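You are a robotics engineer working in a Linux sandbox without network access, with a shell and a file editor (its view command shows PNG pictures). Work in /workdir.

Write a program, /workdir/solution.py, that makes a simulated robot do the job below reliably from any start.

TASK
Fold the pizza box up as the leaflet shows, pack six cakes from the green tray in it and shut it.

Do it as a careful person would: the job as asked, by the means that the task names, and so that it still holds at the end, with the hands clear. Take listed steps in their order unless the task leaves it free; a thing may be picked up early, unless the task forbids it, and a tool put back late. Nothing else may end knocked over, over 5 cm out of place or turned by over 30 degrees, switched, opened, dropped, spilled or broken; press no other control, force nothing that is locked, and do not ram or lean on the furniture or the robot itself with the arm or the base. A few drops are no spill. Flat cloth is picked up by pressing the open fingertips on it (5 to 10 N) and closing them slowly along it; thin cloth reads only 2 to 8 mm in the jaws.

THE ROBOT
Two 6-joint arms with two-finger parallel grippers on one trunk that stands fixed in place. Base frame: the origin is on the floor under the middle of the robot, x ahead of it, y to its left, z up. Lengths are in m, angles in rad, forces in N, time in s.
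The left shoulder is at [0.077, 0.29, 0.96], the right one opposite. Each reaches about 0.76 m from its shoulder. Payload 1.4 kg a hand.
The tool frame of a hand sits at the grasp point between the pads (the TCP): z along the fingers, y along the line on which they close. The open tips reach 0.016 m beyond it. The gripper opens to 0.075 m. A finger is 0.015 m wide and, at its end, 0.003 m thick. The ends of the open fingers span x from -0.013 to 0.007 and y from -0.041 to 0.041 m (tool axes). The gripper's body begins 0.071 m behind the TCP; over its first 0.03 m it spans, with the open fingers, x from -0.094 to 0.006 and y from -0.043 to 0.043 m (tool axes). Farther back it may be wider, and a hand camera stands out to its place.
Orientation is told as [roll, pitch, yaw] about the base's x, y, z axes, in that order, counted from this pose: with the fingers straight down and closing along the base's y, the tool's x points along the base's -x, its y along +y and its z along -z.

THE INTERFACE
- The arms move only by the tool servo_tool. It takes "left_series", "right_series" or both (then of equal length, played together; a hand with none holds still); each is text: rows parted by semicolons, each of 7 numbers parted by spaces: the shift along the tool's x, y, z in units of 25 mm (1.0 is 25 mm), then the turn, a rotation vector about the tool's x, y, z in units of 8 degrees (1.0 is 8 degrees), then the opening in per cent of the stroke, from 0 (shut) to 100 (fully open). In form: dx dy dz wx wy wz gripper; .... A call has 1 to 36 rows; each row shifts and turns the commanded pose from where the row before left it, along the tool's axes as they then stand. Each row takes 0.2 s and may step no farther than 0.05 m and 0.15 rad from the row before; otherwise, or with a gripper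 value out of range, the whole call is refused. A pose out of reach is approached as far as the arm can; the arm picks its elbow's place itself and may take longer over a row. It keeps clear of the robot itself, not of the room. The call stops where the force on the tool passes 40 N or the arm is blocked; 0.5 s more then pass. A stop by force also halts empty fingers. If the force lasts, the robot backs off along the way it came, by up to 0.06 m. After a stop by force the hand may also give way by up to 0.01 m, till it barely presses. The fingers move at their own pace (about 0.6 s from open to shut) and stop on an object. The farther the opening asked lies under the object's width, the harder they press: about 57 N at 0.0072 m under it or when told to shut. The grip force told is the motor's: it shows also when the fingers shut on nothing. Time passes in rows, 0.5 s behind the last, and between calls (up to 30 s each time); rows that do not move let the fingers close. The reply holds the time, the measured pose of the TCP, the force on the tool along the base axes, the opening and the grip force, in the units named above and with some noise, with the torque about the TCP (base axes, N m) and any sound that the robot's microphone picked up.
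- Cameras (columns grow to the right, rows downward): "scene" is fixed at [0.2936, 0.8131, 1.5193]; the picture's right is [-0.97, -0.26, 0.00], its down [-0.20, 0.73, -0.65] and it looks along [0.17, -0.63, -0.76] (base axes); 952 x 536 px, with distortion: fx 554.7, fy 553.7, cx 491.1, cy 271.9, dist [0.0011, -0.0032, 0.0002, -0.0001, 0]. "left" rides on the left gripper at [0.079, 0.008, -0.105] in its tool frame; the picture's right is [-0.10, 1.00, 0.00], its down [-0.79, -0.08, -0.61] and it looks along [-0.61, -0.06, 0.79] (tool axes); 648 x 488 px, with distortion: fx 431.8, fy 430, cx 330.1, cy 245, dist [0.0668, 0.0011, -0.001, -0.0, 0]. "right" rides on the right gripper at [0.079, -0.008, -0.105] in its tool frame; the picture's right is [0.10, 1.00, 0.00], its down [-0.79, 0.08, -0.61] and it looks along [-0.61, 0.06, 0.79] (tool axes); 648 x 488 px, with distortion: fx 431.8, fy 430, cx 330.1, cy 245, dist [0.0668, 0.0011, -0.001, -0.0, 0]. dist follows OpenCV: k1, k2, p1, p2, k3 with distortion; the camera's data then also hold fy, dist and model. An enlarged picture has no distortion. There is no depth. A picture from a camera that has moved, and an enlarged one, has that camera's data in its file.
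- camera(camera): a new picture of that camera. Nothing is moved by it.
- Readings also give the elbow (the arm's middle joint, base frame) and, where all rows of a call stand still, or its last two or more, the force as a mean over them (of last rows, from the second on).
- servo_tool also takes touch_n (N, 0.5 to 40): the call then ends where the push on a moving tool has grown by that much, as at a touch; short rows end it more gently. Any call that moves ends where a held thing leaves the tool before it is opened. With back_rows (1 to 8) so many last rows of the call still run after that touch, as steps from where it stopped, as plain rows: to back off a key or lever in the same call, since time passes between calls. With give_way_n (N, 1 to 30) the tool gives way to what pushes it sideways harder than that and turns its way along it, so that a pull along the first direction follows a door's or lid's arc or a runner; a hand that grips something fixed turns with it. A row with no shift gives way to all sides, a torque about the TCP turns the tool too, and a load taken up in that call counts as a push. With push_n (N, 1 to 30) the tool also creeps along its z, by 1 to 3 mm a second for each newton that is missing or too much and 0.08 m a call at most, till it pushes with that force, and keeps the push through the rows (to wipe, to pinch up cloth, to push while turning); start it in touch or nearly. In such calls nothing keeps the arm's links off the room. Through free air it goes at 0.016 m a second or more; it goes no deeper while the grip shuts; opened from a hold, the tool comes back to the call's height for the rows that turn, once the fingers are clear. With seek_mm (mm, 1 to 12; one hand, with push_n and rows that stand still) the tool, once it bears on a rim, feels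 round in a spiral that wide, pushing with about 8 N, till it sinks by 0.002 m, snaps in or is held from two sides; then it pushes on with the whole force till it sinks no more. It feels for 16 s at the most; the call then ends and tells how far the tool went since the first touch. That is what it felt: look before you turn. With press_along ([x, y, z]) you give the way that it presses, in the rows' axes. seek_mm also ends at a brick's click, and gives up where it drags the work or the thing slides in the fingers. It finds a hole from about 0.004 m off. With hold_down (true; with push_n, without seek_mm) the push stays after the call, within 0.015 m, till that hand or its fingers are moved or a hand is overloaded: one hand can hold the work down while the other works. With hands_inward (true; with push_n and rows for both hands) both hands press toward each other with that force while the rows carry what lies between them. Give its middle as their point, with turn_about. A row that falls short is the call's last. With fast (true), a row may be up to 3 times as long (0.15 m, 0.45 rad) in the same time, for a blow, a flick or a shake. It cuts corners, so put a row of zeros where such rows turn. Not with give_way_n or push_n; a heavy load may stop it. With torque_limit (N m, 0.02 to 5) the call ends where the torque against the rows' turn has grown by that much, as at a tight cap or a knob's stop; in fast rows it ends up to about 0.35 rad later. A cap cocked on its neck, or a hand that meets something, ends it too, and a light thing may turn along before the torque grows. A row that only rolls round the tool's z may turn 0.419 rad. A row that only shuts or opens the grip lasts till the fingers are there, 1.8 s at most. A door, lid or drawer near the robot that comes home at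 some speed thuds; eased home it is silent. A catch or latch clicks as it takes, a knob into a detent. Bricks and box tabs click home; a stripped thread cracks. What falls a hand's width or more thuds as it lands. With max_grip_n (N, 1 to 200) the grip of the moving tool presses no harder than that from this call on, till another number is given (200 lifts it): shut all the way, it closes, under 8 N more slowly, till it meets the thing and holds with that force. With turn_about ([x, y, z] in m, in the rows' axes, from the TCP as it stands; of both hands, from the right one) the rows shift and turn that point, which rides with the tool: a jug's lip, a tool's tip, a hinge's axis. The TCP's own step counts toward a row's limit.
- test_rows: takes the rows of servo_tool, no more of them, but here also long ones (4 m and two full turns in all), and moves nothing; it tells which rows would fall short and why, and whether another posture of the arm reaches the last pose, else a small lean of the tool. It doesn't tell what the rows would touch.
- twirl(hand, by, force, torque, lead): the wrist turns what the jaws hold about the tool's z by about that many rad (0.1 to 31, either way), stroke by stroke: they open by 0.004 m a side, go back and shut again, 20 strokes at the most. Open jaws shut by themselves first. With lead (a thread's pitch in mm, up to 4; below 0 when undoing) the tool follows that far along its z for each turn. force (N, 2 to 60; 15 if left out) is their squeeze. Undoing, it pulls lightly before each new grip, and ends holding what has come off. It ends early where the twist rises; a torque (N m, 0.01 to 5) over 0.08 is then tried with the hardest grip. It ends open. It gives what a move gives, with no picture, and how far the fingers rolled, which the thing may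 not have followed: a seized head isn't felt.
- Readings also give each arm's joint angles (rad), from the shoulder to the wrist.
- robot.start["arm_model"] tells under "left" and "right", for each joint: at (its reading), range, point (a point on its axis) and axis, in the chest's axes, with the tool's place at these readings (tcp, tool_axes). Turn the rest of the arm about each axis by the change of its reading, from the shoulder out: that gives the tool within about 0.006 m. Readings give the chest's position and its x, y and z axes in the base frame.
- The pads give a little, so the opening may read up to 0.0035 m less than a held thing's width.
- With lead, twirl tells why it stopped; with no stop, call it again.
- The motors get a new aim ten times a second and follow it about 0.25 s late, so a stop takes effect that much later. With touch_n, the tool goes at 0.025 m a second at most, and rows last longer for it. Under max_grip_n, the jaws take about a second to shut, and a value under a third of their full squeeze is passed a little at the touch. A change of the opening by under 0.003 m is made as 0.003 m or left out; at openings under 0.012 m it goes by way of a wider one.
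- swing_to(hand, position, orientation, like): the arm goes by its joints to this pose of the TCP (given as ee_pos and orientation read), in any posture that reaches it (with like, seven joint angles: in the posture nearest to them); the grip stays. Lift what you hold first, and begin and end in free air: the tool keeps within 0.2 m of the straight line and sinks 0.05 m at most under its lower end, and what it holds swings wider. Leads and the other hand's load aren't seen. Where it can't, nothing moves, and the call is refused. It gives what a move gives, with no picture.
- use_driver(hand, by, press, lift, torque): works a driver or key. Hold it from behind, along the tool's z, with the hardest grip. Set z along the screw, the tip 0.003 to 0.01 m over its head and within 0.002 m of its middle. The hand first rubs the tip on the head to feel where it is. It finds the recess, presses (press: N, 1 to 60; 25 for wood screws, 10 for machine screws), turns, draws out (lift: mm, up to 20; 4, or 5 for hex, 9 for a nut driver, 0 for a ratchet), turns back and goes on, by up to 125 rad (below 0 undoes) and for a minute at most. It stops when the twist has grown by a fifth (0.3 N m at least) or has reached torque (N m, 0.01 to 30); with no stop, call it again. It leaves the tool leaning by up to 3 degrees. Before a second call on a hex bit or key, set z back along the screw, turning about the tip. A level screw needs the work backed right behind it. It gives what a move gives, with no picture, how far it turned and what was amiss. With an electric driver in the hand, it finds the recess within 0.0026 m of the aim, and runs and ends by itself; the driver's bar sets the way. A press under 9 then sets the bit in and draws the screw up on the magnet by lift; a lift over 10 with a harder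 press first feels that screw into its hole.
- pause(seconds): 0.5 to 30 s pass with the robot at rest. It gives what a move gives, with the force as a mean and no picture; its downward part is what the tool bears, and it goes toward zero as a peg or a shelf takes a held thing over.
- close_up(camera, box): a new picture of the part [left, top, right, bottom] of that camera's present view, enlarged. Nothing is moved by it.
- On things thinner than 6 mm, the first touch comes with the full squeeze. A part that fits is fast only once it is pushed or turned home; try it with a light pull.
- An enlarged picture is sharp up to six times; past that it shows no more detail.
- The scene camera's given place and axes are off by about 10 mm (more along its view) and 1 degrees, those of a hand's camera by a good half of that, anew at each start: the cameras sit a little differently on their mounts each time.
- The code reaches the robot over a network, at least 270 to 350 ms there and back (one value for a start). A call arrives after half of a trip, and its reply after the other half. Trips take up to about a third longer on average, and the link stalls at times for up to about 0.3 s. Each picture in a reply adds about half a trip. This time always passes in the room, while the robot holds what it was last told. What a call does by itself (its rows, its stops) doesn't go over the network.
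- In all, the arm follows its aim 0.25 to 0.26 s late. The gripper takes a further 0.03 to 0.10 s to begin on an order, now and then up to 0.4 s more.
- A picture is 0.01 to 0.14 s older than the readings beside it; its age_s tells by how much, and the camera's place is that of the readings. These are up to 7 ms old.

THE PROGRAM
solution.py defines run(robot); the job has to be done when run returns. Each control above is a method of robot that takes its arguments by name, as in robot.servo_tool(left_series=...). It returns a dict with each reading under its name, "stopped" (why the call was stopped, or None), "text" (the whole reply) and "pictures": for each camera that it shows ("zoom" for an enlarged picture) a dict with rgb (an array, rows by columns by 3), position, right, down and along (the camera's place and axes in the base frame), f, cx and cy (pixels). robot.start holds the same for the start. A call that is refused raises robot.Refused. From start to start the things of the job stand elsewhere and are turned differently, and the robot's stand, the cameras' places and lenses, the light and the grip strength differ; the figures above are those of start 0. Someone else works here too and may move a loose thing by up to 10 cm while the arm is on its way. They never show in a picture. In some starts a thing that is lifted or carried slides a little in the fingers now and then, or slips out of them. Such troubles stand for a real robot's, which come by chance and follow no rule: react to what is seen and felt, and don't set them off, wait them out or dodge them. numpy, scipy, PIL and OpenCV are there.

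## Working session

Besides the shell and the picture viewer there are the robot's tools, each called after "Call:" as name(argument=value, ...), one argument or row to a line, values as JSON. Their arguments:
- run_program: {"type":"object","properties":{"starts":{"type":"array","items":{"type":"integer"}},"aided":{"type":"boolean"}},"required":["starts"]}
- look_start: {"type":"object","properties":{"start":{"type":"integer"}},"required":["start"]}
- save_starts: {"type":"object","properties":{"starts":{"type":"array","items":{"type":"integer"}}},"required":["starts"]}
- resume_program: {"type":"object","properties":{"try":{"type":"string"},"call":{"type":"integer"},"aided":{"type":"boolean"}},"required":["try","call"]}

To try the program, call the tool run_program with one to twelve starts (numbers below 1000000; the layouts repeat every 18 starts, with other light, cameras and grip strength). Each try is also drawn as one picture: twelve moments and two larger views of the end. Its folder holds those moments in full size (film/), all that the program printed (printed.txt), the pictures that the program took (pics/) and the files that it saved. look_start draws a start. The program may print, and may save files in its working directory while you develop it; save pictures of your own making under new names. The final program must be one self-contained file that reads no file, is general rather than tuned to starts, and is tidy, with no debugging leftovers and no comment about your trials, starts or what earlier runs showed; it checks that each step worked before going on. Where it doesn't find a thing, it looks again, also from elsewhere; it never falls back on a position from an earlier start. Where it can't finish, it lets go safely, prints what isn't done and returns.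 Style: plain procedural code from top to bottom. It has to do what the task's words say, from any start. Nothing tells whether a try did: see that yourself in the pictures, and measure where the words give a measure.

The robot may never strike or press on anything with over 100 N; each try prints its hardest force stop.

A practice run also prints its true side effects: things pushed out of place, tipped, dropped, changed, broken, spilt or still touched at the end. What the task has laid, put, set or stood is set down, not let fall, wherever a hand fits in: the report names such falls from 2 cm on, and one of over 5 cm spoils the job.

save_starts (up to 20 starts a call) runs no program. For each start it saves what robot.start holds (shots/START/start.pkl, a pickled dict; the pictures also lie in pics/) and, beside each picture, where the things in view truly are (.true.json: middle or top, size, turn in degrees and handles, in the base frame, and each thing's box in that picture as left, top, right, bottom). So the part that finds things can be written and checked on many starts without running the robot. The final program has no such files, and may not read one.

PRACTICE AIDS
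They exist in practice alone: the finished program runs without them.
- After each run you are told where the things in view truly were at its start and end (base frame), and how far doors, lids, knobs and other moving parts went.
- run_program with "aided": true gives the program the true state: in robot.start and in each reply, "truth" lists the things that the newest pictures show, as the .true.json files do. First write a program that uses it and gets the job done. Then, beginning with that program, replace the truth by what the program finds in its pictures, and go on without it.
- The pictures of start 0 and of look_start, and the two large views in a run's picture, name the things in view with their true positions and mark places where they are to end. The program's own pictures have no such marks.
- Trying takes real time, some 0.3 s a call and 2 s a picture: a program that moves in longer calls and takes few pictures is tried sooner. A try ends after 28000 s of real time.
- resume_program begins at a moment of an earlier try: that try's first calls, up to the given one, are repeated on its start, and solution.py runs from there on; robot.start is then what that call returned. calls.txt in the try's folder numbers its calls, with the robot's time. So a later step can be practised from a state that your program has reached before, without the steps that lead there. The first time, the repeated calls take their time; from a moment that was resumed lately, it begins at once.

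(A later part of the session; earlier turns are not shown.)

Call:
run_program(
  starts=[55,56,57,63,64,68,69,71,62,59,67,58],
  aided=true,
)

```text
start 55: the program ran to its end; ended at 2033 s after 675 calls; force stops 0; side effects: none; picture: runs/083_start55/film.png
truly, at the start (base frame, m): pizza box middle [0.507, 0.235, 0.741], turned 19.0 degrees; cake middle [0.546, -0.131, 0.758], turned -91.0 degrees; cake middle [0.623, -0.212, 0.758], turned -91.0 degrees; cake middle [0.467, -0.21, 0.758], turned -91.0 degrees; cake middle [0.624, -0.132, 0.758], turned -91.0 degrees; cake middle [0.468, -0.13, 0.758], turned -91.0 degrees; cake middle [0.545, -0.211, 0.758], turned -91.0 degrees; pizza box left side middle [0.387, 0.192, 0.741], turned to 0.0 degrees (shut 90.0, open 0.0); pizza box left front ear middle [0.423, 0.091, 0.741], turned to -0.0 degrees (shut 90.0, open 0.0); pizza box left back ear middle [0.351, 0.293, 0.741], turned to 0.0 degrees (shut 90.0, open 0.0); pizza box front wall middle [0.542, 0.133, 0.741], turned to -0.0 degrees (shut 90.0, open 0.0); pizza box wall top middle [0.552, 0.106, 0.741], turned to -0.0 degrees (shut 90.0, open 0.0); pizza box inner wall middle [0.561, 0.079, 0.741], turned to -0.0 degrees (shut 90.0, open 0.0); pizza box back wall middle [0.471, 0.336, 0.741], turned to -0.0 degrees (shut 90.0, open 0.0); pizza box left lid wing middle [0.326, 0.396, 0.741], turned to 0.0 degrees (shut 90.0, open 0.0); pizza box lid middle [0.437, 0.432, 0.741], turned to -0.0 degrees (shut 90.0, open 0.0)
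truly, at the end (base frame, m): pizza box back wall middle [0.407, 0.201, 0.767], turned to 87.6 degrees (shut 90.0, open 0.0); green tray middle [0.545, -0.171, 0.747], turned -90.0 degrees; pizza box left lid wing middle [0.314, 0.118, 0.772], turned to 92.0 degrees (shut 90.0, open 0.0)
truly, parts that move: pizza box left side turns from 90 (shut) to 0 (open) degrees: 0 at the start, -0.2 to 159.9 on the way, 90.8 at the end; pizza box left front ear turns from 90 (shut) to 0 (open) degrees: -0 at the start, -75.4 to 140.1 on the way, 89.6 at the end; pizza box left back ear turns from 90 (shut) to 0 (open) degrees: 0 at the start, -75.4 to 155.7 on the way, 89.5 at the end; pizza box front wall turns from 90 (shut) to 0 (open) degrees: -0 at the start, -4.4 to 90.6 on the way, 89.5 at the end; pizza box wall top turns from 90 (shut) to 0 (open) degrees: -0 at the start, -0 to 97.6 on the way, 82.2 at the end; pizza box inner wall turns from 90 (shut) to 0 (open) degrees: -0 at the start, -0 to 109.2 on the way, 96.9 at the end; pizza box back wall turns from 90 (shut) to 0 (open) degrees: -0 at the start, -1.8 to 90.6 on the way, 87.6 at the end; pizza box left lid wing turns from 90 (shut) to 0 (open) degrees: 0 at the start, -0.9 to 155.3 on the way, 92 at the end
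DONE ['TROUBLE the finger has slid up off the back wall', 'AGAIN shutting the lid'] 2

start 56: the program ran to its end; ended at 1842 s after 633 calls; force stops 0; side effects: none; picture: runs/083_start56/film.png
truly, at the start (base frame, m): pizza box middle [0.396, 0.123, 0.741], turned 17.0 degrees; cake middle [0.274, -0.218, 0.758], turned -146.0 degrees; pizza box inside top [0.395, 0.125, 0.743], turned 17.0 degrees; cake middle [0.384, -0.237, 0.758], turned -146.0 degrees; cake middle [0.34, -0.173, 0.758], turned -146.0 degrees; cake middle [0.318, -0.282, 0.758], turned -146.0 degrees; cake middle [0.428, -0.301, 0.758], turned -146.0 degrees; cake middle [0.362, -0.346, 0.758], turned -146.0 degrees; pizza box left front ear middle [0.306, -0.017, 0.741], turned to -0.0 degrees (shut 90.0, open 0.0); green tray middle [0.351, -0.259, 0.747], turned -146.0 degrees; pizza box left side middle [0.274, 0.086, 0.741], turned to 0.0 degrees (shut 90.0, open 0.0); pizza box front wall middle [0.427, 0.021, 0.741], turned to -0.0 degrees (shut 90.0, open 0.0); pizza box wall top middle [0.436, -0.007, 0.741], turned to -0.0 degrees (shut 90.0, open 0.0); pizza box inner wall middle [0.444, -0.034, 0.741], turned to -0.0 degrees (shut 90.0, open 0.0); pizza box left back ear middle [0.243, 0.188, 0.741], turned to 0.0 degrees (shut 90.0, open 0.0); pizza box back wall middle [0.364, 0.226, 0.741], turned to -0.0 degrees (shut 90.0, open 0.0)
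truly, at the end (base frame, m): green tray middle [0.351, -0.259, 0.747], turned -146.0 degrees; pizza box left back ear middle [0.338, 0.189, 0.767], turned to 89.4 degrees (shut 90.0, open 0.0); pizza box back wall middle [0.411, 0.201, 0.767], turned to 87.5 degrees (shut 90.0, open 0.0)
truly, parts that move: pizza box left front ear turns from 90 (shut) to 0 (open) degrees: -0 at the start, -74.4 to 139.5 on the way, 89.6 at the end; pizza box left side turns from 90 (shut) to 0 (open) degrees: 0 at the start, 0 to 159.6 on the way, 89.3 at the end; pizza box front wall turns from 90 (shut) to 0 (open) degrees: -0 at the start, -4.6 to 90.5 on the way, 89.5 at the end; pizza box wall top turns from 90 (shut) to 0 (open) degrees: -0 at the start, -0.5 to 98.2 on the way, 81.4 at the end; pizza box inner wall turns from 90 (shut) to 0 (open) degrees: -0 at the start, -0.1 to 109.1 on the way, 97.7 at the end; pizza box left back ear turns from 90 (shut) to 0 (open) degrees: 0 at the start, -74.3 to 154.2 on the way, 89.4 at the end; pizza box back wall turns from 90 (shut) to 0 (open) degrees: -0 at the start, -1.7 to 90.5 on the way, 87.5 at the end; pizza box right side turns from 90 (shut) to 0 (open) degrees: 0 at the start, -0.1 to 156.1 on the way, 89.3 at the end
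DONE ['TROUBLE the cake has been moved', 'AGAIN packing the cakes', 'TROUBLE the cake is not where it was', 'AGAIN packing the cakes'] 4

start 57: the program ran to its end; ended at 1821 s after 611 calls; force stops 0; side effects: rice cake5 broken; picture: runs/083_start57/film.png
truly, at the start (base frame, m): pizza box middle [0.435, 0.186, 0.741], turned 6.0 degrees; cake middle [0.452, -0.251, 0.758], turned -1.0 degrees; pizza box inside top [0.435, 0.188, 0.743], turned 6.0 degrees; cake middle [0.454, -0.173, 0.758], turned -1.0 degrees; cake middle [0.376, -0.093, 0.758], turned -1.0 degrees; cake middle [0.374, -0.171, 0.758], turned -1.0 degrees; cake middle [0.372, -0.249, 0.758], turned -1.0 degrees; cake middle [0.456, -0.095, 0.758], turned -1.0 degrees; pizza box left front ear middle [0.32, 0.066, 0.741], turned to -0.0 degrees (shut 90.0, open 0.0); green tray middle [0.414, -0.172, 0.747], turned -1.0 degrees; pizza box left side middle [0.308, 0.173, 0.741], turned to 0.0 degrees (shut 90.0, open 0.0); pizza box front wall middle [0.446, 0.08, 0.741], turned to -0.0 degrees (shut 90.0, open 0.0); pizza box wall top middle [0.449, 0.051, 0.741], turned to -0.0 degrees (shut 90.0, open 0.0); pizza box inner wall middle [0.452, 0.023, 0.741], turned to -0.0 degrees (shut 90.0, open 0.0); pizza box left back ear middle [0.297, 0.279, 0.741], turned to 0.0 degrees (shut 90.0, open 0.0); pizza box back wall middle [0.424, 0.293, 0.741], turned to -0.0 degrees (shut 90.0, open 0.0)
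truly, at the end (base frame, m): green tray middle [0.414, -0.172, 0.747], turned -1.0 degrees; pizza box left back ear middle [0.327, 0.188, 0.767], turned to 89.5 degrees (shut 90.0, open 0.0); pizza box back wall middle [0.398, 0.201, 0.767], turned to 87.6 degrees (shut 90.0, open 0.0)
truly, parts that move: pizza box left front ear turns from 90 (shut) to 0 (open) degrees: -0 at the start, -75.7 to 139.1 on the way, 89.6 at the end; pizza box left side turns from 90 (shut) to 0 (open) degrees: 0 at the start, 0 to 160 on the way, 90.7 at the end; pizza box front wall turns from 90 (shut) to 0 (open) degrees: -0 at the start, -5.1 to 90.6 on the way, 89.5 at the end; pizza box wall top turns from 90 (shut) to 0 (open) degrees: -0 at the start, -0.1 to 97.9 on the way, 81.8 at the end; pizza box inner wall turns from 90 (shut) to 0 (open) degrees: -0 at the start, -0.1 to 109.7 on the way, 97.3 at the end; pizza box left back ear turns from 90 (shut) to 0 (open) degrees: 0 at the start, -43.2 to 155.9 on the way, 89.5 at the end; pizza box back wall turns from 90 (shut) to 0 (open) degrees: -0 at the start, -1.8 to 90.5 on the way, 87.6 at the end; pizza box right side turns from 90 (shut) to 0 (open) degrees: 0 at the start, 0 to 150.4 on the way, 89.5 at the end
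DONE [] 0

start 63: the program ran to its end; ended at 1873 s after 642 calls; force stops 0; side effects: none; picture: runs/083_start63/film.png
truly, at the start (base frame, m): pizza box middle [0.457, 0.042, 0.741], turned -20.0 degrees; cake middle [0.406, -0.223, 0.758], turned -116.0 degrees; pizza box inside top [0.458, 0.044, 0.743], turned -20.0 degrees; cake middle [0.547, -0.29, 0.758], turned -116.0 degrees; cake middle [0.442, -0.329, 0.758], turned -116.0 degrees; cake middle [0.513, -0.363, 0.758], turned -116.0 degrees; cake middle [0.477, -0.257, 0.758], turned -116.0 degrees; cake middle [0.372, -0.295, 0.758], turned -116.0 degrees; pizza box left front ear middle [0.3, -0.014, 0.741], turned to -0.0 degrees (shut 90.0, open 0.0); pizza box left side middle [0.338, 0.086, 0.741], turned to 0.0 degrees (shut 90.0, open 0.0); pizza box front wall middle [0.42, -0.059, 0.741], turned to -0.0 degrees (shut 90.0, open 0.0); pizza box wall top middle [0.409, -0.086, 0.741], turned to -0.0 degrees (shut 90.0, open 0.0); pizza box inner wall middle [0.4, -0.112, 0.741], turned to -0.0 degrees (shut 90.0, open 0.0); pizza box left back ear middle [0.375, 0.186, 0.741], turned to 0.0 degrees (shut 90.0, open 0.0); pizza box back wall middle [0.494, 0.143, 0.741], turned to -0.0 degrees (shut 90.0, open 0.0); pizza box right front ear middle [0.539, -0.103, 0.741], turned to -0.0 degrees (shut 90.0, open 0.0)
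truly, at the end (base frame, m): green tray middle [0.459, -0.293, 0.747], turned -115.0 degrees; pizza box back wall middle [0.404, 0.196, 0.767], turned to 87.6 degrees (shut 90.0, open 0.0)
truly, parts that move: pizza box left front ear turns from 90 (shut) to 0 (open) degrees: -0 at the start, -75.1 to 139.3 on the way, 89.6 at the end; pizza box left side turns from 90 (shut) to 0 (open) degrees: 0 at the start, -0.1 to 159.8 on the way, 89.7 at the end; pizza box front wall turns from 90 (shut) to 0 (open) degrees: -0 at the start, -2.5 to 90.6 on the way, 89.5 at the end; pizza box wall top turns from 90 (shut) to 0 (open) degrees: -0 at the start, -0.1 to 98.4 on the way, 84.9 at the end; pizza box inner wall turns from 90 (shut) to 0 (open) degrees: -0 at the start, -0 to 109.9 on the way, 94.2 at the end; pizza box left back ear turns from 90 (shut) to 0 (open) degrees: 0 at the start, -43.4 to 156.2 on the way, 89.5 at the end; pizza box back wall turns from 90 (shut) to 0 (open) degrees: -0 at the start, -1.8 to 90.5 on the way, 87.6 at the end; pizza box right front ear turns from 90 (shut) to 0 (open) degrees: -0 at the start, -70.9 to 133.3 on the way, 89.6 at the end
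DONE ['TROUBLE the cake has been moved', 'AGAIN packing the cakes', 'TROUBLE the cake is not where it was', 'AGAIN packing the cakes'] 4

start 64: the program ran to its end; ended at 1931 s after 664 calls; force stops 0; side effects: none; picture: runs/083_start64/film.png
truly, at the start (base frame, m): pizza box middle [0.46, 0.209, 0.741], turned -19.0 degrees; cake middle [0.502, -0.197, 0.758], turned -101.0 degrees; pizza box inside top [0.46, 0.21, 0.743], turned -19.0 degrees; cake middle [0.349, -0.167, 0.758], turned -101.0 degrees; cake middle [0.41, -0.261, 0.758], turned -101.0 degrees; cake middle [0.487, -0.275, 0.758], turned -101.0 degrees; cake middle [0.425, -0.182, 0.758], turned -101.0 degrees; cake middle [0.334, -0.246, 0.758], turned -101.0 degrees; pizza box left front ear middle [0.305, 0.148, 0.741], turned to -0.0 degrees (shut 90.0, open 0.0); pizza box inner wall middle [0.407, 0.053, 0.741], turned to -0.0 degrees (shut 90.0, open 0.0); pizza box wall top middle [0.416, 0.08, 0.741], turned to -0.0 degrees (shut 90.0, open 0.0); pizza box front wall middle [0.425, 0.107, 0.741], turned to -0.0 degrees (shut 90.0, open 0.0); pizza box left side middle [0.34, 0.25, 0.741], turned to 0.0 degrees (shut 90.0, open 0.0); green tray middle [0.418, -0.221, 0.747], turned -101.0 degrees; pizza box right front ear middle [0.545, 0.066, 0.741], turned to -0.0 degrees (shut 90.0, open 0.0); pizza box left back ear middle [0.374, 0.351, 0.741], turned to 0.0 degrees (shut 90.0, open 0.0)
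truly, at the end (base frame, m): pizza box middle [0.422, 0.122, 0.741], turned 7.0 degrees; green tray middle [0.418, -0.221, 0.747], turned -101.0 degrees; pizza box back wall middle [0.412, 0.204, 0.767], turned to 87.6 degrees (shut 90.0, open 0.0)
truly, parts that move: pizza box left front ear turns from 90 (shut) to 0 (open) degrees: -0 at the start, -75.4 to 139.2 on the way, 89.6 at the end; pizza box inner wall turns from 90 (shut) to 0 (open) degrees: -0 at the start, -0.1 to 109.1 on the way, 97.5 at the end; pizza box wall top turns from 90 (shut) to 0 (open) degrees: -0 at the start, -0.5 to 98.3 on the way, 81.6 at the end; pizza box front wall turns from 90 (shut) to 0 (open) degrees: -0 at the start, -5.3 to 90.6 on the way, 89.5 at the end; pizza box left side turns from 90 (shut) to 0 (open) degrees: 0 at the start, 0 to 159.9 on the way, 90 at the end; pizza box right front ear turns from 90 (shut) to 0 (open) degrees: -0 at the start, -46.7 to 136.9 on the way, 89.6 at the end; pizza box left back ear turns from 90 (shut) to 0 (open) degrees: 0 at the start, -42.9 to 155.9 on the way, 89.5 at the end; pizza box back wall turns from 90 (shut) to 0 (open) degrees: -0 at the start, -1.7 to 90.5 on the way, 87.6 at the end
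DONE [] 0

start 68: the program ran to its end; ended at 2172 s after 726 calls; force stops 0; side effects: none; picture: runs/083_start68/film.png
truly, at the start (base frame, m): pizza box middle [0.398, 0.276, 0.741], turned -9.0 degrees; cake middle [0.426, -0.203, 0.758], turned 89.0 degrees; pizza box inside top [0.398, 0.277, 0.743], turned -9.0 degrees; cake middle [0.504, -0.205, 0.758], turned 89.0 degrees; cake middle [0.428, -0.123, 0.758], turned 89.0 degrees; cake middle [0.35, -0.121, 0.758], turned 89.0 degrees; cake middle [0.348, -0.201, 0.758], turned 89.0 degrees; cake middle [0.506, -0.125, 0.758], turned 89.0 degrees; pizza box left front ear middle [0.255, 0.19, 0.741], turned to -0.0 degrees (shut 90.0, open 0.0); pizza box inner wall middle [0.371, 0.113, 0.741], turned to -0.0 degrees (shut 90.0, open 0.0); pizza box wall top middle [0.376, 0.141, 0.741], turned to -0.0 degrees (shut 90.0, open 0.0); pizza box front wall middle [0.381, 0.17, 0.741], turned to -0.0 degrees (shut 90.0, open 0.0); pizza box left side middle [0.273, 0.296, 0.741], turned to 0.0 degrees (shut 90.0, open 0.0); pizza box right front ear middle [0.506, 0.149, 0.741], turned to -0.0 degrees (shut 90.0, open 0.0); green tray middle [0.427, -0.163, 0.747], turned 89.0 degrees; pizza box right side middle [0.524, 0.255, 0.741], turned to 0.0 degrees (shut 90.0, open 0.0)
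truly, at the end (base frame, m): green tray middle [0.427, -0.163, 0.747], turned 89.0 degrees; pizza box left back ear middle [0.338, 0.179, 0.766], turned to 89.5 degrees (shut 90.0, open 0.0); pizza box back wall middle [0.409, 0.19, 0.767], turned to 87.7 degrees (shut 90.0, open 0.0)
truly, parts that move: pizza box left front ear turns from 90 (shut) to 0 (open) degrees: -0 at the start, -76.8 to 140 on the way, 89.6 at the end; pizza box inner wall turns from 90 (shut) to 0 (open) degrees: -0 at the start, -0 to 108.7 on the way, 86.3 at the end; pizza box wall top turns from 90 (shut) to 0 (open) degrees: -0 at the start, -0.6 to 98.4 on the way, 92.9 at the end; pizza box front wall turns from 90 (shut) to 0 (open) degrees: -0 at the start, -6.4 to 90.6 on the way, 89.5 at the end; pizza box left side turns from 90 (shut) to 0 (open) degrees: 0 at the start, -0.1 to 160.3 on the way, 91.2 at the end; pizza box right front ear turns from 90 (shut) to 0 (open) degrees: -0 at the start, -66.8 to 137 on the way, 89.6 at the end; pizza box right side turns from 90 (shut) to 0 (open) degrees: 0 at the start, 0 to 157.4 on the way, 89.7 at the end; pizza box left back ear turns from 90 (shut) to 0 (open) degrees: 0 at the start, -49.7 to 154.2 on the way, 89.5 at the end
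DONE [] 0

start 69: the program crashed; ended at 51 s after 18 calls; force stops 0; side effects: none; picture: runs/083_start69/film.png
truly, at the start (base frame, m): pizza box middle [0.48, 0.308, 0.741], turned 8.0 degrees; cake middle [0.551, -0.14, 0.758], turned -9.0 degrees; pizza box inside top [0.48, 0.31, 0.743], turned 8.0 degrees; cake middle [0.564, -0.063, 0.758], turned -9.0 degrees; cake middle [0.472, -0.128, 0.758], turned -9.0 degrees; cake middle [0.576, 0.014, 0.758], turned -9.0 degrees; cake middle [0.497, 0.027, 0.758], turned -9.0 degrees; cake middle [0.485, -0.05, 0.758], turned -9.0 degrees; pizza box left front ear middle [0.37, 0.183, 0.741], turned to -0.0 degrees (shut 90.0, open 0.0); pizza box left side middle [0.354, 0.29, 0.741], turned to 0.0 degrees (shut 90.0, open 0.0); pizza box front wall middle [0.496, 0.202, 0.741], turned to -0.0 degrees (shut 90.0, open 0.0); pizza box wall top middle [0.5, 0.174, 0.741], turned to -0.0 degrees (shut 90.0, open 0.0); pizza box inner wall middle [0.504, 0.146, 0.741], turned to -0.0 degrees (shut 90.0, open 0.0); pizza box left back ear middle [0.339, 0.395, 0.741], turned to 0.0 degrees (shut 90.0, open 0.0); pizza box back wall middle [0.464, 0.414, 0.741], turned to -0.0 degrees (shut 90.0, open 0.0); pizza box right front ear middle [0.622, 0.221, 0.741], turned to -0.0 degrees (shut 90.0, open 0.0)
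truly, at the end (base frame, m): pizza box middle [0.48, 0.308, 0.741], turned 8.0 degrees; cake middle [0.551, -0.14, 0.758], turned -9.0 degrees; pizza box inside top [0.48, 0.31, 0.743], turned 8.0 degrees; cake middle [0.564, -0.063, 0.758], turned -9.0 degrees; cake middle [0.472, -0.128, 0.758], turned -9.0 degrees; cake middle [0.576, 0.014, 0.758], turned -9.0 degrees; cake middle [0.497, 0.027, 0.758], turned -9.0 degrees; cake middle [0.485, -0.05, 0.758], turned -9.0 degrees; pizza box left lid wing middle [0.333, 0.501, 0.741], turned to 0.0 degrees (shut 90.0, open 0.0); pizza box left back ear middle [0.339, 0.395, 0.741], turned to 0.0 degrees (shut 90.0, open 0.0); pizza box lid middle [0.449, 0.515, 0.741], turned to 0.0 degrees (shut 90.0, open 0.0); pizza box lid flap middle [0.435, 0.612, 0.741], turned to 0.0 degrees (shut 90.0, open 0.0); pizza box left side middle [0.354, 0.29, 0.741], turned to 0.0 degrees (shut 90.0, open 0.0); pizza box back wall middle [0.464, 0.414, 0.741], turned to -0.0 degrees (shut 90.0, open 0.0)
truly, parts that move: pizza box left front ear turns from 90 (shut) to 0 (open) degrees: -0 at the start, -0 to -0 on the way, -0 at the end; pizza box left side turns from 90 (shut) to 0 (open) degrees: 0 at the start, 0 to 0 on the way, 0 at the end; pizza box front wall turns from 90 (shut) to 0 (open) degrees: -0 at the start, -0 to -0 on the way, -0 at the end; pizza box wall top turns from 90 (shut) to 0 (open) degrees: -0 at the start, -0 to -0 on the way, -0 at the end; pizza box inner wall turns from 90 (shut) to 0 (open) degrees: -0 at the start, -0 to -0 on the way, -0 at the end; pizza box left back ear turns from 90 (shut) to 0 (open) degrees: 0 at the start, 0 to 0 on the way, 0 at the end; pizza box back wall turns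 from 90 (shut) to 0 (open) degrees: -0 at the start, -0 to -0 on the way, -0 at the end; pizza box right front ear turns from 90 (shut) to 0 (open) degrees: -0 at the start, -0 to -0 on the way, -0 at the end
Traceback (most recent call last):
  File "solution.py", line 2030, in run
    for task in job():
                ~~~^^
  File "solution.py", line 1989, in job
    get_bearings()
    ~~~~~~~~~~~~^^
  File "solution.py", line 844, in get_bearings
    pictures = [view_of(name, S['reply']['pictures'][name], S['reply']) for name in ('scene', 'left')]
                              ~~~~~~~~~~~~~~~~~~~~~~^^^^^^
KeyError: 'scene'

start 71: the program ran to its end; ended at 1844 s after 619 calls; force stops 0; side effects: none; picture: runs/083_start71/film.png
truly, at the start (base frame, m): pizza box middle [0.348, 0.176, 0.741], turned -9.0 degrees; cake middle [0.471, -0.21, 0.758], turned 103.0 degrees; pizza box inside top [0.348, 0.177, 0.743], turned -9.0 degrees; cake middle [0.453, -0.132, 0.758], turned 103.0 degrees; cake middle [0.318, -0.245, 0.758], turned 103.0 degrees; cake middle [0.394, -0.228, 0.758], turned 103.0 degrees; cake middle [0.301, -0.167, 0.758], turned 103.0 degrees; cake middle [0.377, -0.15, 0.758], turned 103.0 degrees; pizza box wall top middle [0.327, 0.041, 0.741], turned to -0.0 degrees (shut 90.0, open 0.0); pizza box inner wall middle [0.323, 0.013, 0.741], turned to -0.0 degrees (shut 90.0, open 0.0); pizza box front wall middle [0.332, 0.07, 0.741], turned to -0.0 degrees (shut 90.0, open 0.0); green tray middle [0.386, -0.189, 0.747], turned 103.0 degrees; pizza box left front ear middle [0.206, 0.089, 0.741], turned to -0.0 degrees (shut 90.0, open 0.0); pizza box left side middle [0.222, 0.195, 0.741], turned to 0.0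 degrees (shut 90.0, open 0.0); pizza box right front ear middle [0.457, 0.05, 0.741], turned to -0.0 degrees (shut 90.0, open 0.0); pizza box right side middle [0.474, 0.156, 0.741], turned to 0.0 degrees (shut 90.0, open 0.0)
truly, at the end (base frame, m): green tray middle [0.386, -0.189, 0.747], turned 103.0 degrees; pizza box left back ear middle [0.328, 0.189, 0.767], turned to 89.5 degrees (shut 90.0, open 0.0); pizza box back wall middle [0.4, 0.204, 0.767], turned to 87.6 degrees (shut 90.0, open 0.0)
truly, parts that move: pizza box wall top turns from 90 (shut) to 0 (open) degrees: -0 at the start, -0.5 to 98.3 on the way, 90 at the end; pizza box inner wall turns from 90 (shut) to 0 (open) degrees: -0 at the start, -0 to 109.9 on the way, 89.2 at the end; pizza box front wall turns from 90 (shut) to 0 (open) degrees: -0 at the start, -6.2 to 90.6 on the way, 89.4 at the end; pizza box left front ear turns from 90 (shut) to 0 (open) degrees: -0 at the start, -75.8 to 139.8 on the way, 89.6 at the end; pizza box left side turns from 90 (shut) to 0 (open) degrees: 0 at the start, 0 to 160 on the way, 89.9 at the end; pizza box right front ear turns from 90 (shut) to 0 (open) degrees: -0 at the start, -72.9 to 136.5 on the way, 89.6 at the end; pizza box right side turns from 90 (shut) to 0 (open) degrees: 0 at the start, 0 to 159.1 on the way, 89.6 at the end; pizza box back wall turns from 90 (shut) to 0 (open) degrees: -0 at the start, -1.7 to 90.5 on the way, 87.6 at the end
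DONE [] 0

start 62: the program ran to its end; ended at 1942 s after 653 calls; force stops 0; side effects: none; picture: runs/083_start62/film.png
truly, at the start (base frame, m): pizza box middle [0.434, 0.252, 0.741], turned 27.0 degrees; cake middle [0.398, -0.003, 0.758], turned 121.0 degrees; pizza box inside top [0.433, 0.254, 0.743], turned 27.0 degrees; cake middle [0.264, -0.083, 0.758], turned 121.0 degrees; cake middle [0.372, -0.112, 0.758], turned 121.0 degrees; cake middle [0.439, -0.071, 0.758], turned 121.0 degrees; cake middle [0.331, -0.043, 0.758], turned 121.0 degrees; cake middle [0.305, -0.152, 0.758], turned 121.0 degrees; green tray middle [0.352, -0.077, 0.747], turned 121.0 degrees; pizza box left side middle [0.32, 0.195, 0.741], turned to 0.0 degrees (shut 90.0, open 0.0); pizza box left front ear middle [0.369, 0.099, 0.741], turned to -0.0 degrees (shut 90.0, open 0.0); pizza box front wall middle [0.482, 0.156, 0.741], turned to -0.0 degrees (shut 90.0, open 0.0); pizza box left back ear middle [0.273, 0.291, 0.741], turned to 0.0 degrees (shut 90.0, open 0.0); pizza box wall top middle [0.495, 0.13, 0.741], turned to -0.0 degrees (shut 90.0, open 0.0); pizza box inner wall middle [0.508, 0.105, 0.741], turned to -0.0 degrees (shut 90.0, open 0.0); pizza box back wall middle [0.386, 0.348, 0.741], turned to -0.0 degrees (shut 90.0, open 0.0)
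truly, at the end (base frame, m): pizza box left back ear middle [0.353, 0.253, 0.767], turned to 89.5 degrees (shut 90.0, open 0.0); pizza box back wall middle [0.426, 0.257, 0.767], turned to 87.6 degrees (shut 90.0, open 0.0); pizza box left lid wing middle [0.329, 0.179, 0.77], turned to 91.6 degrees (shut 90.0, open 0.0); pizza box left side middle [0.324, 0.174, 0.767], turned to 89.8 degrees (shut 90.0, open 0.0); green tray middle [0.346, -0.079, 0.747], turned 123.0 degrees; pizza box lid middle [0.425, 0.181, 0.79], turned to 94.3 degrees (shut 90.0, open 0.0)
truly, parts that move: pizza box left side turns from 90 (shut) to 0 (open) degrees: 0 at the start, 0 to 159.3 on the way, 89.8 at the end; pizza box left front ear turns from 90 (shut) to 0 (open) degrees: -0 at the start, -69.4 to 140.1 on the way, 89.6 at the end; pizza box front wall turns from 90 (shut) to 0 (open) degrees: -0 at the start, -6.8 to 90.5 on the way, 89.5 at the end; pizza box left back ear turns from 90 (shut) to 0 (open) degrees: 0 at the start, -41.8 to 155.2 on the way, 89.5 at the end; pizza box wall top turns from 90 (shut) to 0 (open) degrees: -0 at the start, -0.5 to 98.4 on the way, 81.9 at the end; pizza box inner wall turns from 90 (shut) to 0 (open) degrees: -0 at the start, -0 to 109.6 on the way, 97.2 at the end; pizza box back wall turns from 90 (shut) to 0 (open) degrees: -0 at the start, -1.8 to 90.5 on the way, 87.6 at the end; pizza box right side turns from 90 (shut) to 0 (open) degrees: 0 at the start, 0 to 158.8 on the way, 89.6 at the end
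DONE ['AGAIN packing the cakes'] 1

start 59: the program ran to its end; ended at 1977 s after 661 calls; force stops 1, the hardest at 40 N; side effects: none; picture: runs/083_start59/film.png
truly, at the start (base frame, m): pizza box middle [0.493, 0.153, 0.741], turned 8.0 degrees; cake middle [0.525, -0.312, 0.758], turned 1.0 degrees; pizza box inside top [0.493, 0.155, 0.743], turned 8.0 degrees; cake middle [0.524, -0.234, 0.758], turned 1.0 degrees; cake middle [0.445, -0.313, 0.758], turned 1.0 degrees; cake middle [0.443, -0.157, 0.758], turned 1.0 degrees; cake middle [0.523, -0.156, 0.758], turned 1.0 degrees; cake middle [0.444, -0.235, 0.758], turned 1.0 degrees; pizza box left side middle [0.367, 0.135, 0.741], turned to 0.0 degrees (shut 90.0, open 0.0); pizza box left front ear middle [0.383, 0.029, 0.741], turned to -0.0 degrees (shut 90.0, open 0.0); pizza box left back ear middle [0.352, 0.241, 0.741], turned to 0.0 degrees (shut 90.0, open 0.0); pizza box front wall middle [0.508, 0.047, 0.741], turned to -0.0 degrees (shut 90.0, open 0.0); pizza box wall top middle [0.512, 0.018, 0.741], turned to -0.0 degrees (shut 90.0, open 0.0); pizza box inner wall middle [0.516, -0.01, 0.741], turned to -0.0 degrees (shut 90.0, open 0.0); pizza box back wall middle [0.478, 0.259, 0.741], turned to -0.0 degrees (shut 90.0, open 0.0); pizza box left lid wing middle [0.347, 0.347, 0.741], turned to 0.0 degrees (shut 90.0, open 0.0)
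truly, at the end (base frame, m): green tray middle [0.484, -0.235, 0.747], turned 1.0 degrees; pizza box left back ear middle [0.341, 0.195, 0.767], turned to 89.5 degrees (shut 90.0, open 0.0); pizza box back wall middle [0.414, 0.202, 0.767], turned to 87.6 degrees (shut 90.0, open 0.0)
truly, parts that move: pizza box left side turns from 90 (shut) to 0 (open) degrees: 0 at the start, -0.1 to 158.4 on the way, 90.9 at the end; pizza box left front ear turns from 90 (shut) to 0 (open) degrees: -0 at the start, -70.1 to 139.1 on the way, 89.6 at the end; pizza box left back ear turns from 90 (shut) to 0 (open) degrees: 0 at the start, -70.1 to 155.4 on the way, 89.5 at the end; pizza box front wall turns from 90 (shut) to 0 (open) degrees: -0 at the start, -8.7 to 90.6 on the way, 89.5 at the end; pizza box wall top turns from 90 (shut) to 0 (open) degrees: -0 at the start, -0.2 to 97.7 on the way, 79.5 at the end; pizza box inner wall turns from 90 (shut) to 0 (open) degrees: -0 at the start, -0 to 111.9 on the way, 99.6 at the end; pizza box back wall turns from 90 (shut) to 0 (open) degrees: -0 at the start, -1.7 to 90.5 on the way, 87.6 at the end; pizza box left lid wing turns from 90 (shut) to 0 (open) degrees: 0 at the start, 0 to 155.3 on the way, 92.1 at the end
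DONE ['TROUBLE stopped in row 8 (right hand): the force on the tool', 'AGAIN folding the far side', 'TROUBLE the far front ear is not in the fingers', 'AGAIN folding the far front ear', 'TROUBLE the cake has been moved', 'AGAIN packing the cakes'] 6

start 67: the program ran to its end; ended at 1850 s after 640 calls; force stops 0; side effects: rice cake0 broken; rice cake5 broken; picture: runs/083_start67/film.png
truly, at the start (base frame, m): pizza box middle [0.354, 0.139, 0.741], turned -16.0 degrees; cake middle [0.415, -0.194, 0.758], turned 158.0 degrees; pizza box inside top [0.355, 0.141, 0.743], turned -16.0 degrees; cake middle [0.312, -0.238, 0.758], turned 158.0 degrees; cake middle [0.358, -0.34, 0.758], turned 158.0 degrees; cake middle [0.387, -0.267, 0.758], turned 158.0 degrees; cake middle [0.284, -0.31, 0.758], turned 158.0 degrees; cake middle [0.341, -0.165, 0.758], turned 158.0 degrees; green tray middle [0.35, -0.252, 0.747], turned 158.0 degrees; pizza box wall top middle [0.316, 0.008, 0.741], turned to -0.0 degrees (shut 90.0, open 0.0); pizza box front wall middle [0.324, 0.036, 0.741], turned to -0.0 degrees (shut 90.0, open 0.0); pizza box inner wall middle [0.308, -0.019, 0.741], turned to -0.0 degrees (shut 90.0, open 0.0); pizza box left front ear middle [0.202, 0.072, 0.741], turned to -0.0 degrees (shut 90.0, open 0.0); pizza box left side middle [0.232, 0.175, 0.741], turned to 0.0 degrees (shut 90.0, open 0.0); pizza box right front ear middle [0.446, 0.0, 0.741], turned to -0.0 degrees (shut 90.0, open 0.0); pizza box right side middle [0.476, 0.104, 0.741], turned to 0.0 degrees (shut 90.0, open 0.0)
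truly, at the end (base frame, m): green tray middle [0.35, -0.252, 0.747], turned 158.0 degrees; pizza box back wall middle [0.407, 0.207, 0.767], turned to 87.6 degrees (shut 90.0, open 0.0)
truly, parts that move: pizza box wall top turns from 90 (shut) to 0 (open) degrees: -0 at the start, -0.2 to 98.5 on the way, 82.7 at the end; pizza box front wall turns from 90 (shut) to 0 (open) degrees: -0 at the start, -6.6 to 90.6 on the way, 89.5 at the end; pizza box inner wall turns from 90 (shut) to 0 (open) degrees: -0 at the start, -0 to 110.3 on the way, 96.4 at the end; pizza box left front ear turns from 90 (shut) to 0 (open) degrees: -0 at the start, -75.1 to 139.8 on the way, 89.6 at the end; pizza box left side turns from 90 (shut) to 0 (open) degrees: 0 at the start, 0 to 159.8 on the way, 90.4 at the end; pizza box right front ear turns from 90 (shut) to 0 (open) degrees: -0 at the start, -67.3 to 137.5 on the way, 89.6 at the end; pizza box right side turns from 90 (shut) to 0 (open) degrees: 0 at the start, 0 to 157.6 on the way, 89.6 at the end; pizza box left back ear turns from 90 (shut) to 0 (open) degrees: 0 at the start, -75 to 154.7 on the way, 89.5 at the end
DONE ['TROUBLE the cake has been moved', 'AGAIN packing the cakes'] 2

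start 58: the program ran to its end; ended at 1872 s after 657 calls; force stops 0; side effects: none; picture: runs/083_start58/film.png
truly, at the start (base frame, m): pizza box middle [0.489, 0.273, 0.741], turned -5.0 degrees; cake middle [0.54, -0.038, 0.758], turned -58.0 degrees; pizza box inside top [0.489, 0.274, 0.743], turned -5.0 degrees; cake middle [0.449, -0.188, 0.758], turned -58.0 degrees; cake middle [0.582, -0.107, 0.758], turned -58.0 degrees; cake middle [0.473, -0.079, 0.758], turned -58.0 degrees; cake middle [0.515, -0.147, 0.758], turned -58.0 degrees; cake middle [0.407, -0.12, 0.758], turned -58.0 degrees; pizza box left front ear middle [0.352, 0.177, 0.741], turned to -0.0 degrees (shut 90.0, open 0.0); pizza box inner wall middle [0.474, 0.109, 0.741], turned to -0.0 degrees (shut 90.0, open 0.0); pizza box wall top middle [0.476, 0.137, 0.741], turned to -0.0 degrees (shut 90.0, open 0.0); pizza box front wall middle [0.479, 0.166, 0.741], turned to -0.0 degrees (shut 90.0, open 0.0); pizza box left side middle [0.362, 0.284, 0.741], turned to 0.0 degrees (shut 90.0, open 0.0); pizza box left back ear middle [0.372, 0.391, 0.741], turned to 0.0 degrees (shut 90.0, open 0.0); green tray middle [0.494, -0.113, 0.747], turned -58.0 degrees; pizza box right front ear middle [0.605, 0.154, 0.741], turned to -0.0 degrees (shut 90.0, open 0.0)
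truly, at the end (base frame, m): pizza box left back ear middle [0.332, 0.17, 0.767], turned to 89.5 degrees (shut 90.0, open 0.0); pizza box back wall middle [0.402, 0.188, 0.767], turned to 87.6 degrees (shut 90.0, open 0.0); green tray middle [0.494, -0.113, 0.747], turned -58.0 degrees
truly, parts that move: pizza box left front ear turns from 90 (shut) to 0 (open) degrees: -0 at the start, -76.1 to 139.2 on the way, 89.6 at the end; pizza box inner wall turns from 90 (shut) to 0 (open) degrees: -0 at the start, -0 to 109.4 on the way, 92.1 at the end; pizza box wall top turns from 90 (shut) to 0 (open) degrees: -0 at the start, -0.5 to 98.1 on the way, 87.1 at the end; pizza box front wall turns from 90 (shut) to 0 (open) degrees: -0 at the start, -6.9 to 90.6 on the way, 89.4 at the end; pizza box left side turns from 90 (shut) to 0 (open) degrees: 0 at the start, -0.1 to 160.1 on the way, 90.3 at the end; pizza box left back ear turns from 90 (shut) to 0 (open) degrees: 0 at the start, -76 to 155.2 on the way, 89.5 at the end; pizza box right front ear turns from 90 (shut) to 0 (open) degrees: -0 at the start, -74.4 to 135.8 on the way, 89.6 at the end; pizza box back wall turns from 90 (shut) to 0 (open) degrees: -0 at the start, -1.8 to 90.5 on the way, 87.6 at the end
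DONE ['TROUBLE the cake has been moved', 'AGAIN packing the cakes', 'TROUBLE the cake is not where it was', 'AGAIN packing the cakes'] 4
```

```bash
cd /workdir; ls runs | tail -15; wc -l dev/*.py solution.py; cat runs/083_start69/dbg.txt | tail -30; cat runs/083_start69/printed.txt | tail -30
```

```text
082_start51
082_start52
082_start53
083_start55
083_start56
083_start57
083_start58
083_start59
083_start62
083_start63
083_start64
083_start67
083_start68
083_start69
083_start71
   224 dev/act.py
    97 dev/card.py
   115 dev/dbg.py
     5 dev/e16.py
     6 dev/e17.py
    14 dev/e18.py
     7 dev/e19.py
     6 dev/e20.py
    27 dev/e21.py
     5 dev/e22.py
    11 dev/e23.py
     8 dev/e24.py
     6 dev/e25.py
     6 dev/e26.py
     7 dev/e27.py
     7 dev/e28.py
    15 dev/e29.py
     8 dev/e30.py
    23 dev/e31.py
    10 dev/e32.py
     8 dev/e33.py
     6 dev/e34.py
    16 dev/e35.py
    23 dev/e36.py
     4 dev/ed.py
    37 dev/ev.py
    13 dev/evs.py
    18 dev/flapgeo.py
    15 dev/full.py
    17 dev/geo.py
    65 dev/kin.py
    13 dev/lay.py
     6 dev/lg.py
   113 dev/main.py
    22 dev/mkset.py
    50 dev/mock.py
   168 dev/mot.py
    33 dev/old_pinch.py
    25 dev/old_wall.py
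    31 dev/ov.py
    12 dev/plan.py
    21 dev/res.py
     6 dev/rl.py
    33 dev/scan.py
   302 dev/see.py
    70 dev/see2.py
    14 dev/sheet.py
     7 dev/t_shut.py
   870 dev/two.py
   538 dev/two_v1.py
    19 dev/util.py
  2039 solution.py
  5221 total
TROUBLE the flat box was not found
Traceback (most recent call last):
  File "solution.py", line 2030, in run
    for task in job():
                ~~~^^
  File "solution.py", line 1989, in job
    get_bearings()
    ~~~~~~~~~~~~^^
  File "solution.py", line 844, in get_bearings
    pictures = [view_of(name, S['reply']['pictures'][name], S['reply']) for name in ('scene', 'left')]
                              ~~~~~~~~~~~~~~~~~~~~~~^^^^^^
KeyError: 'scene'
```

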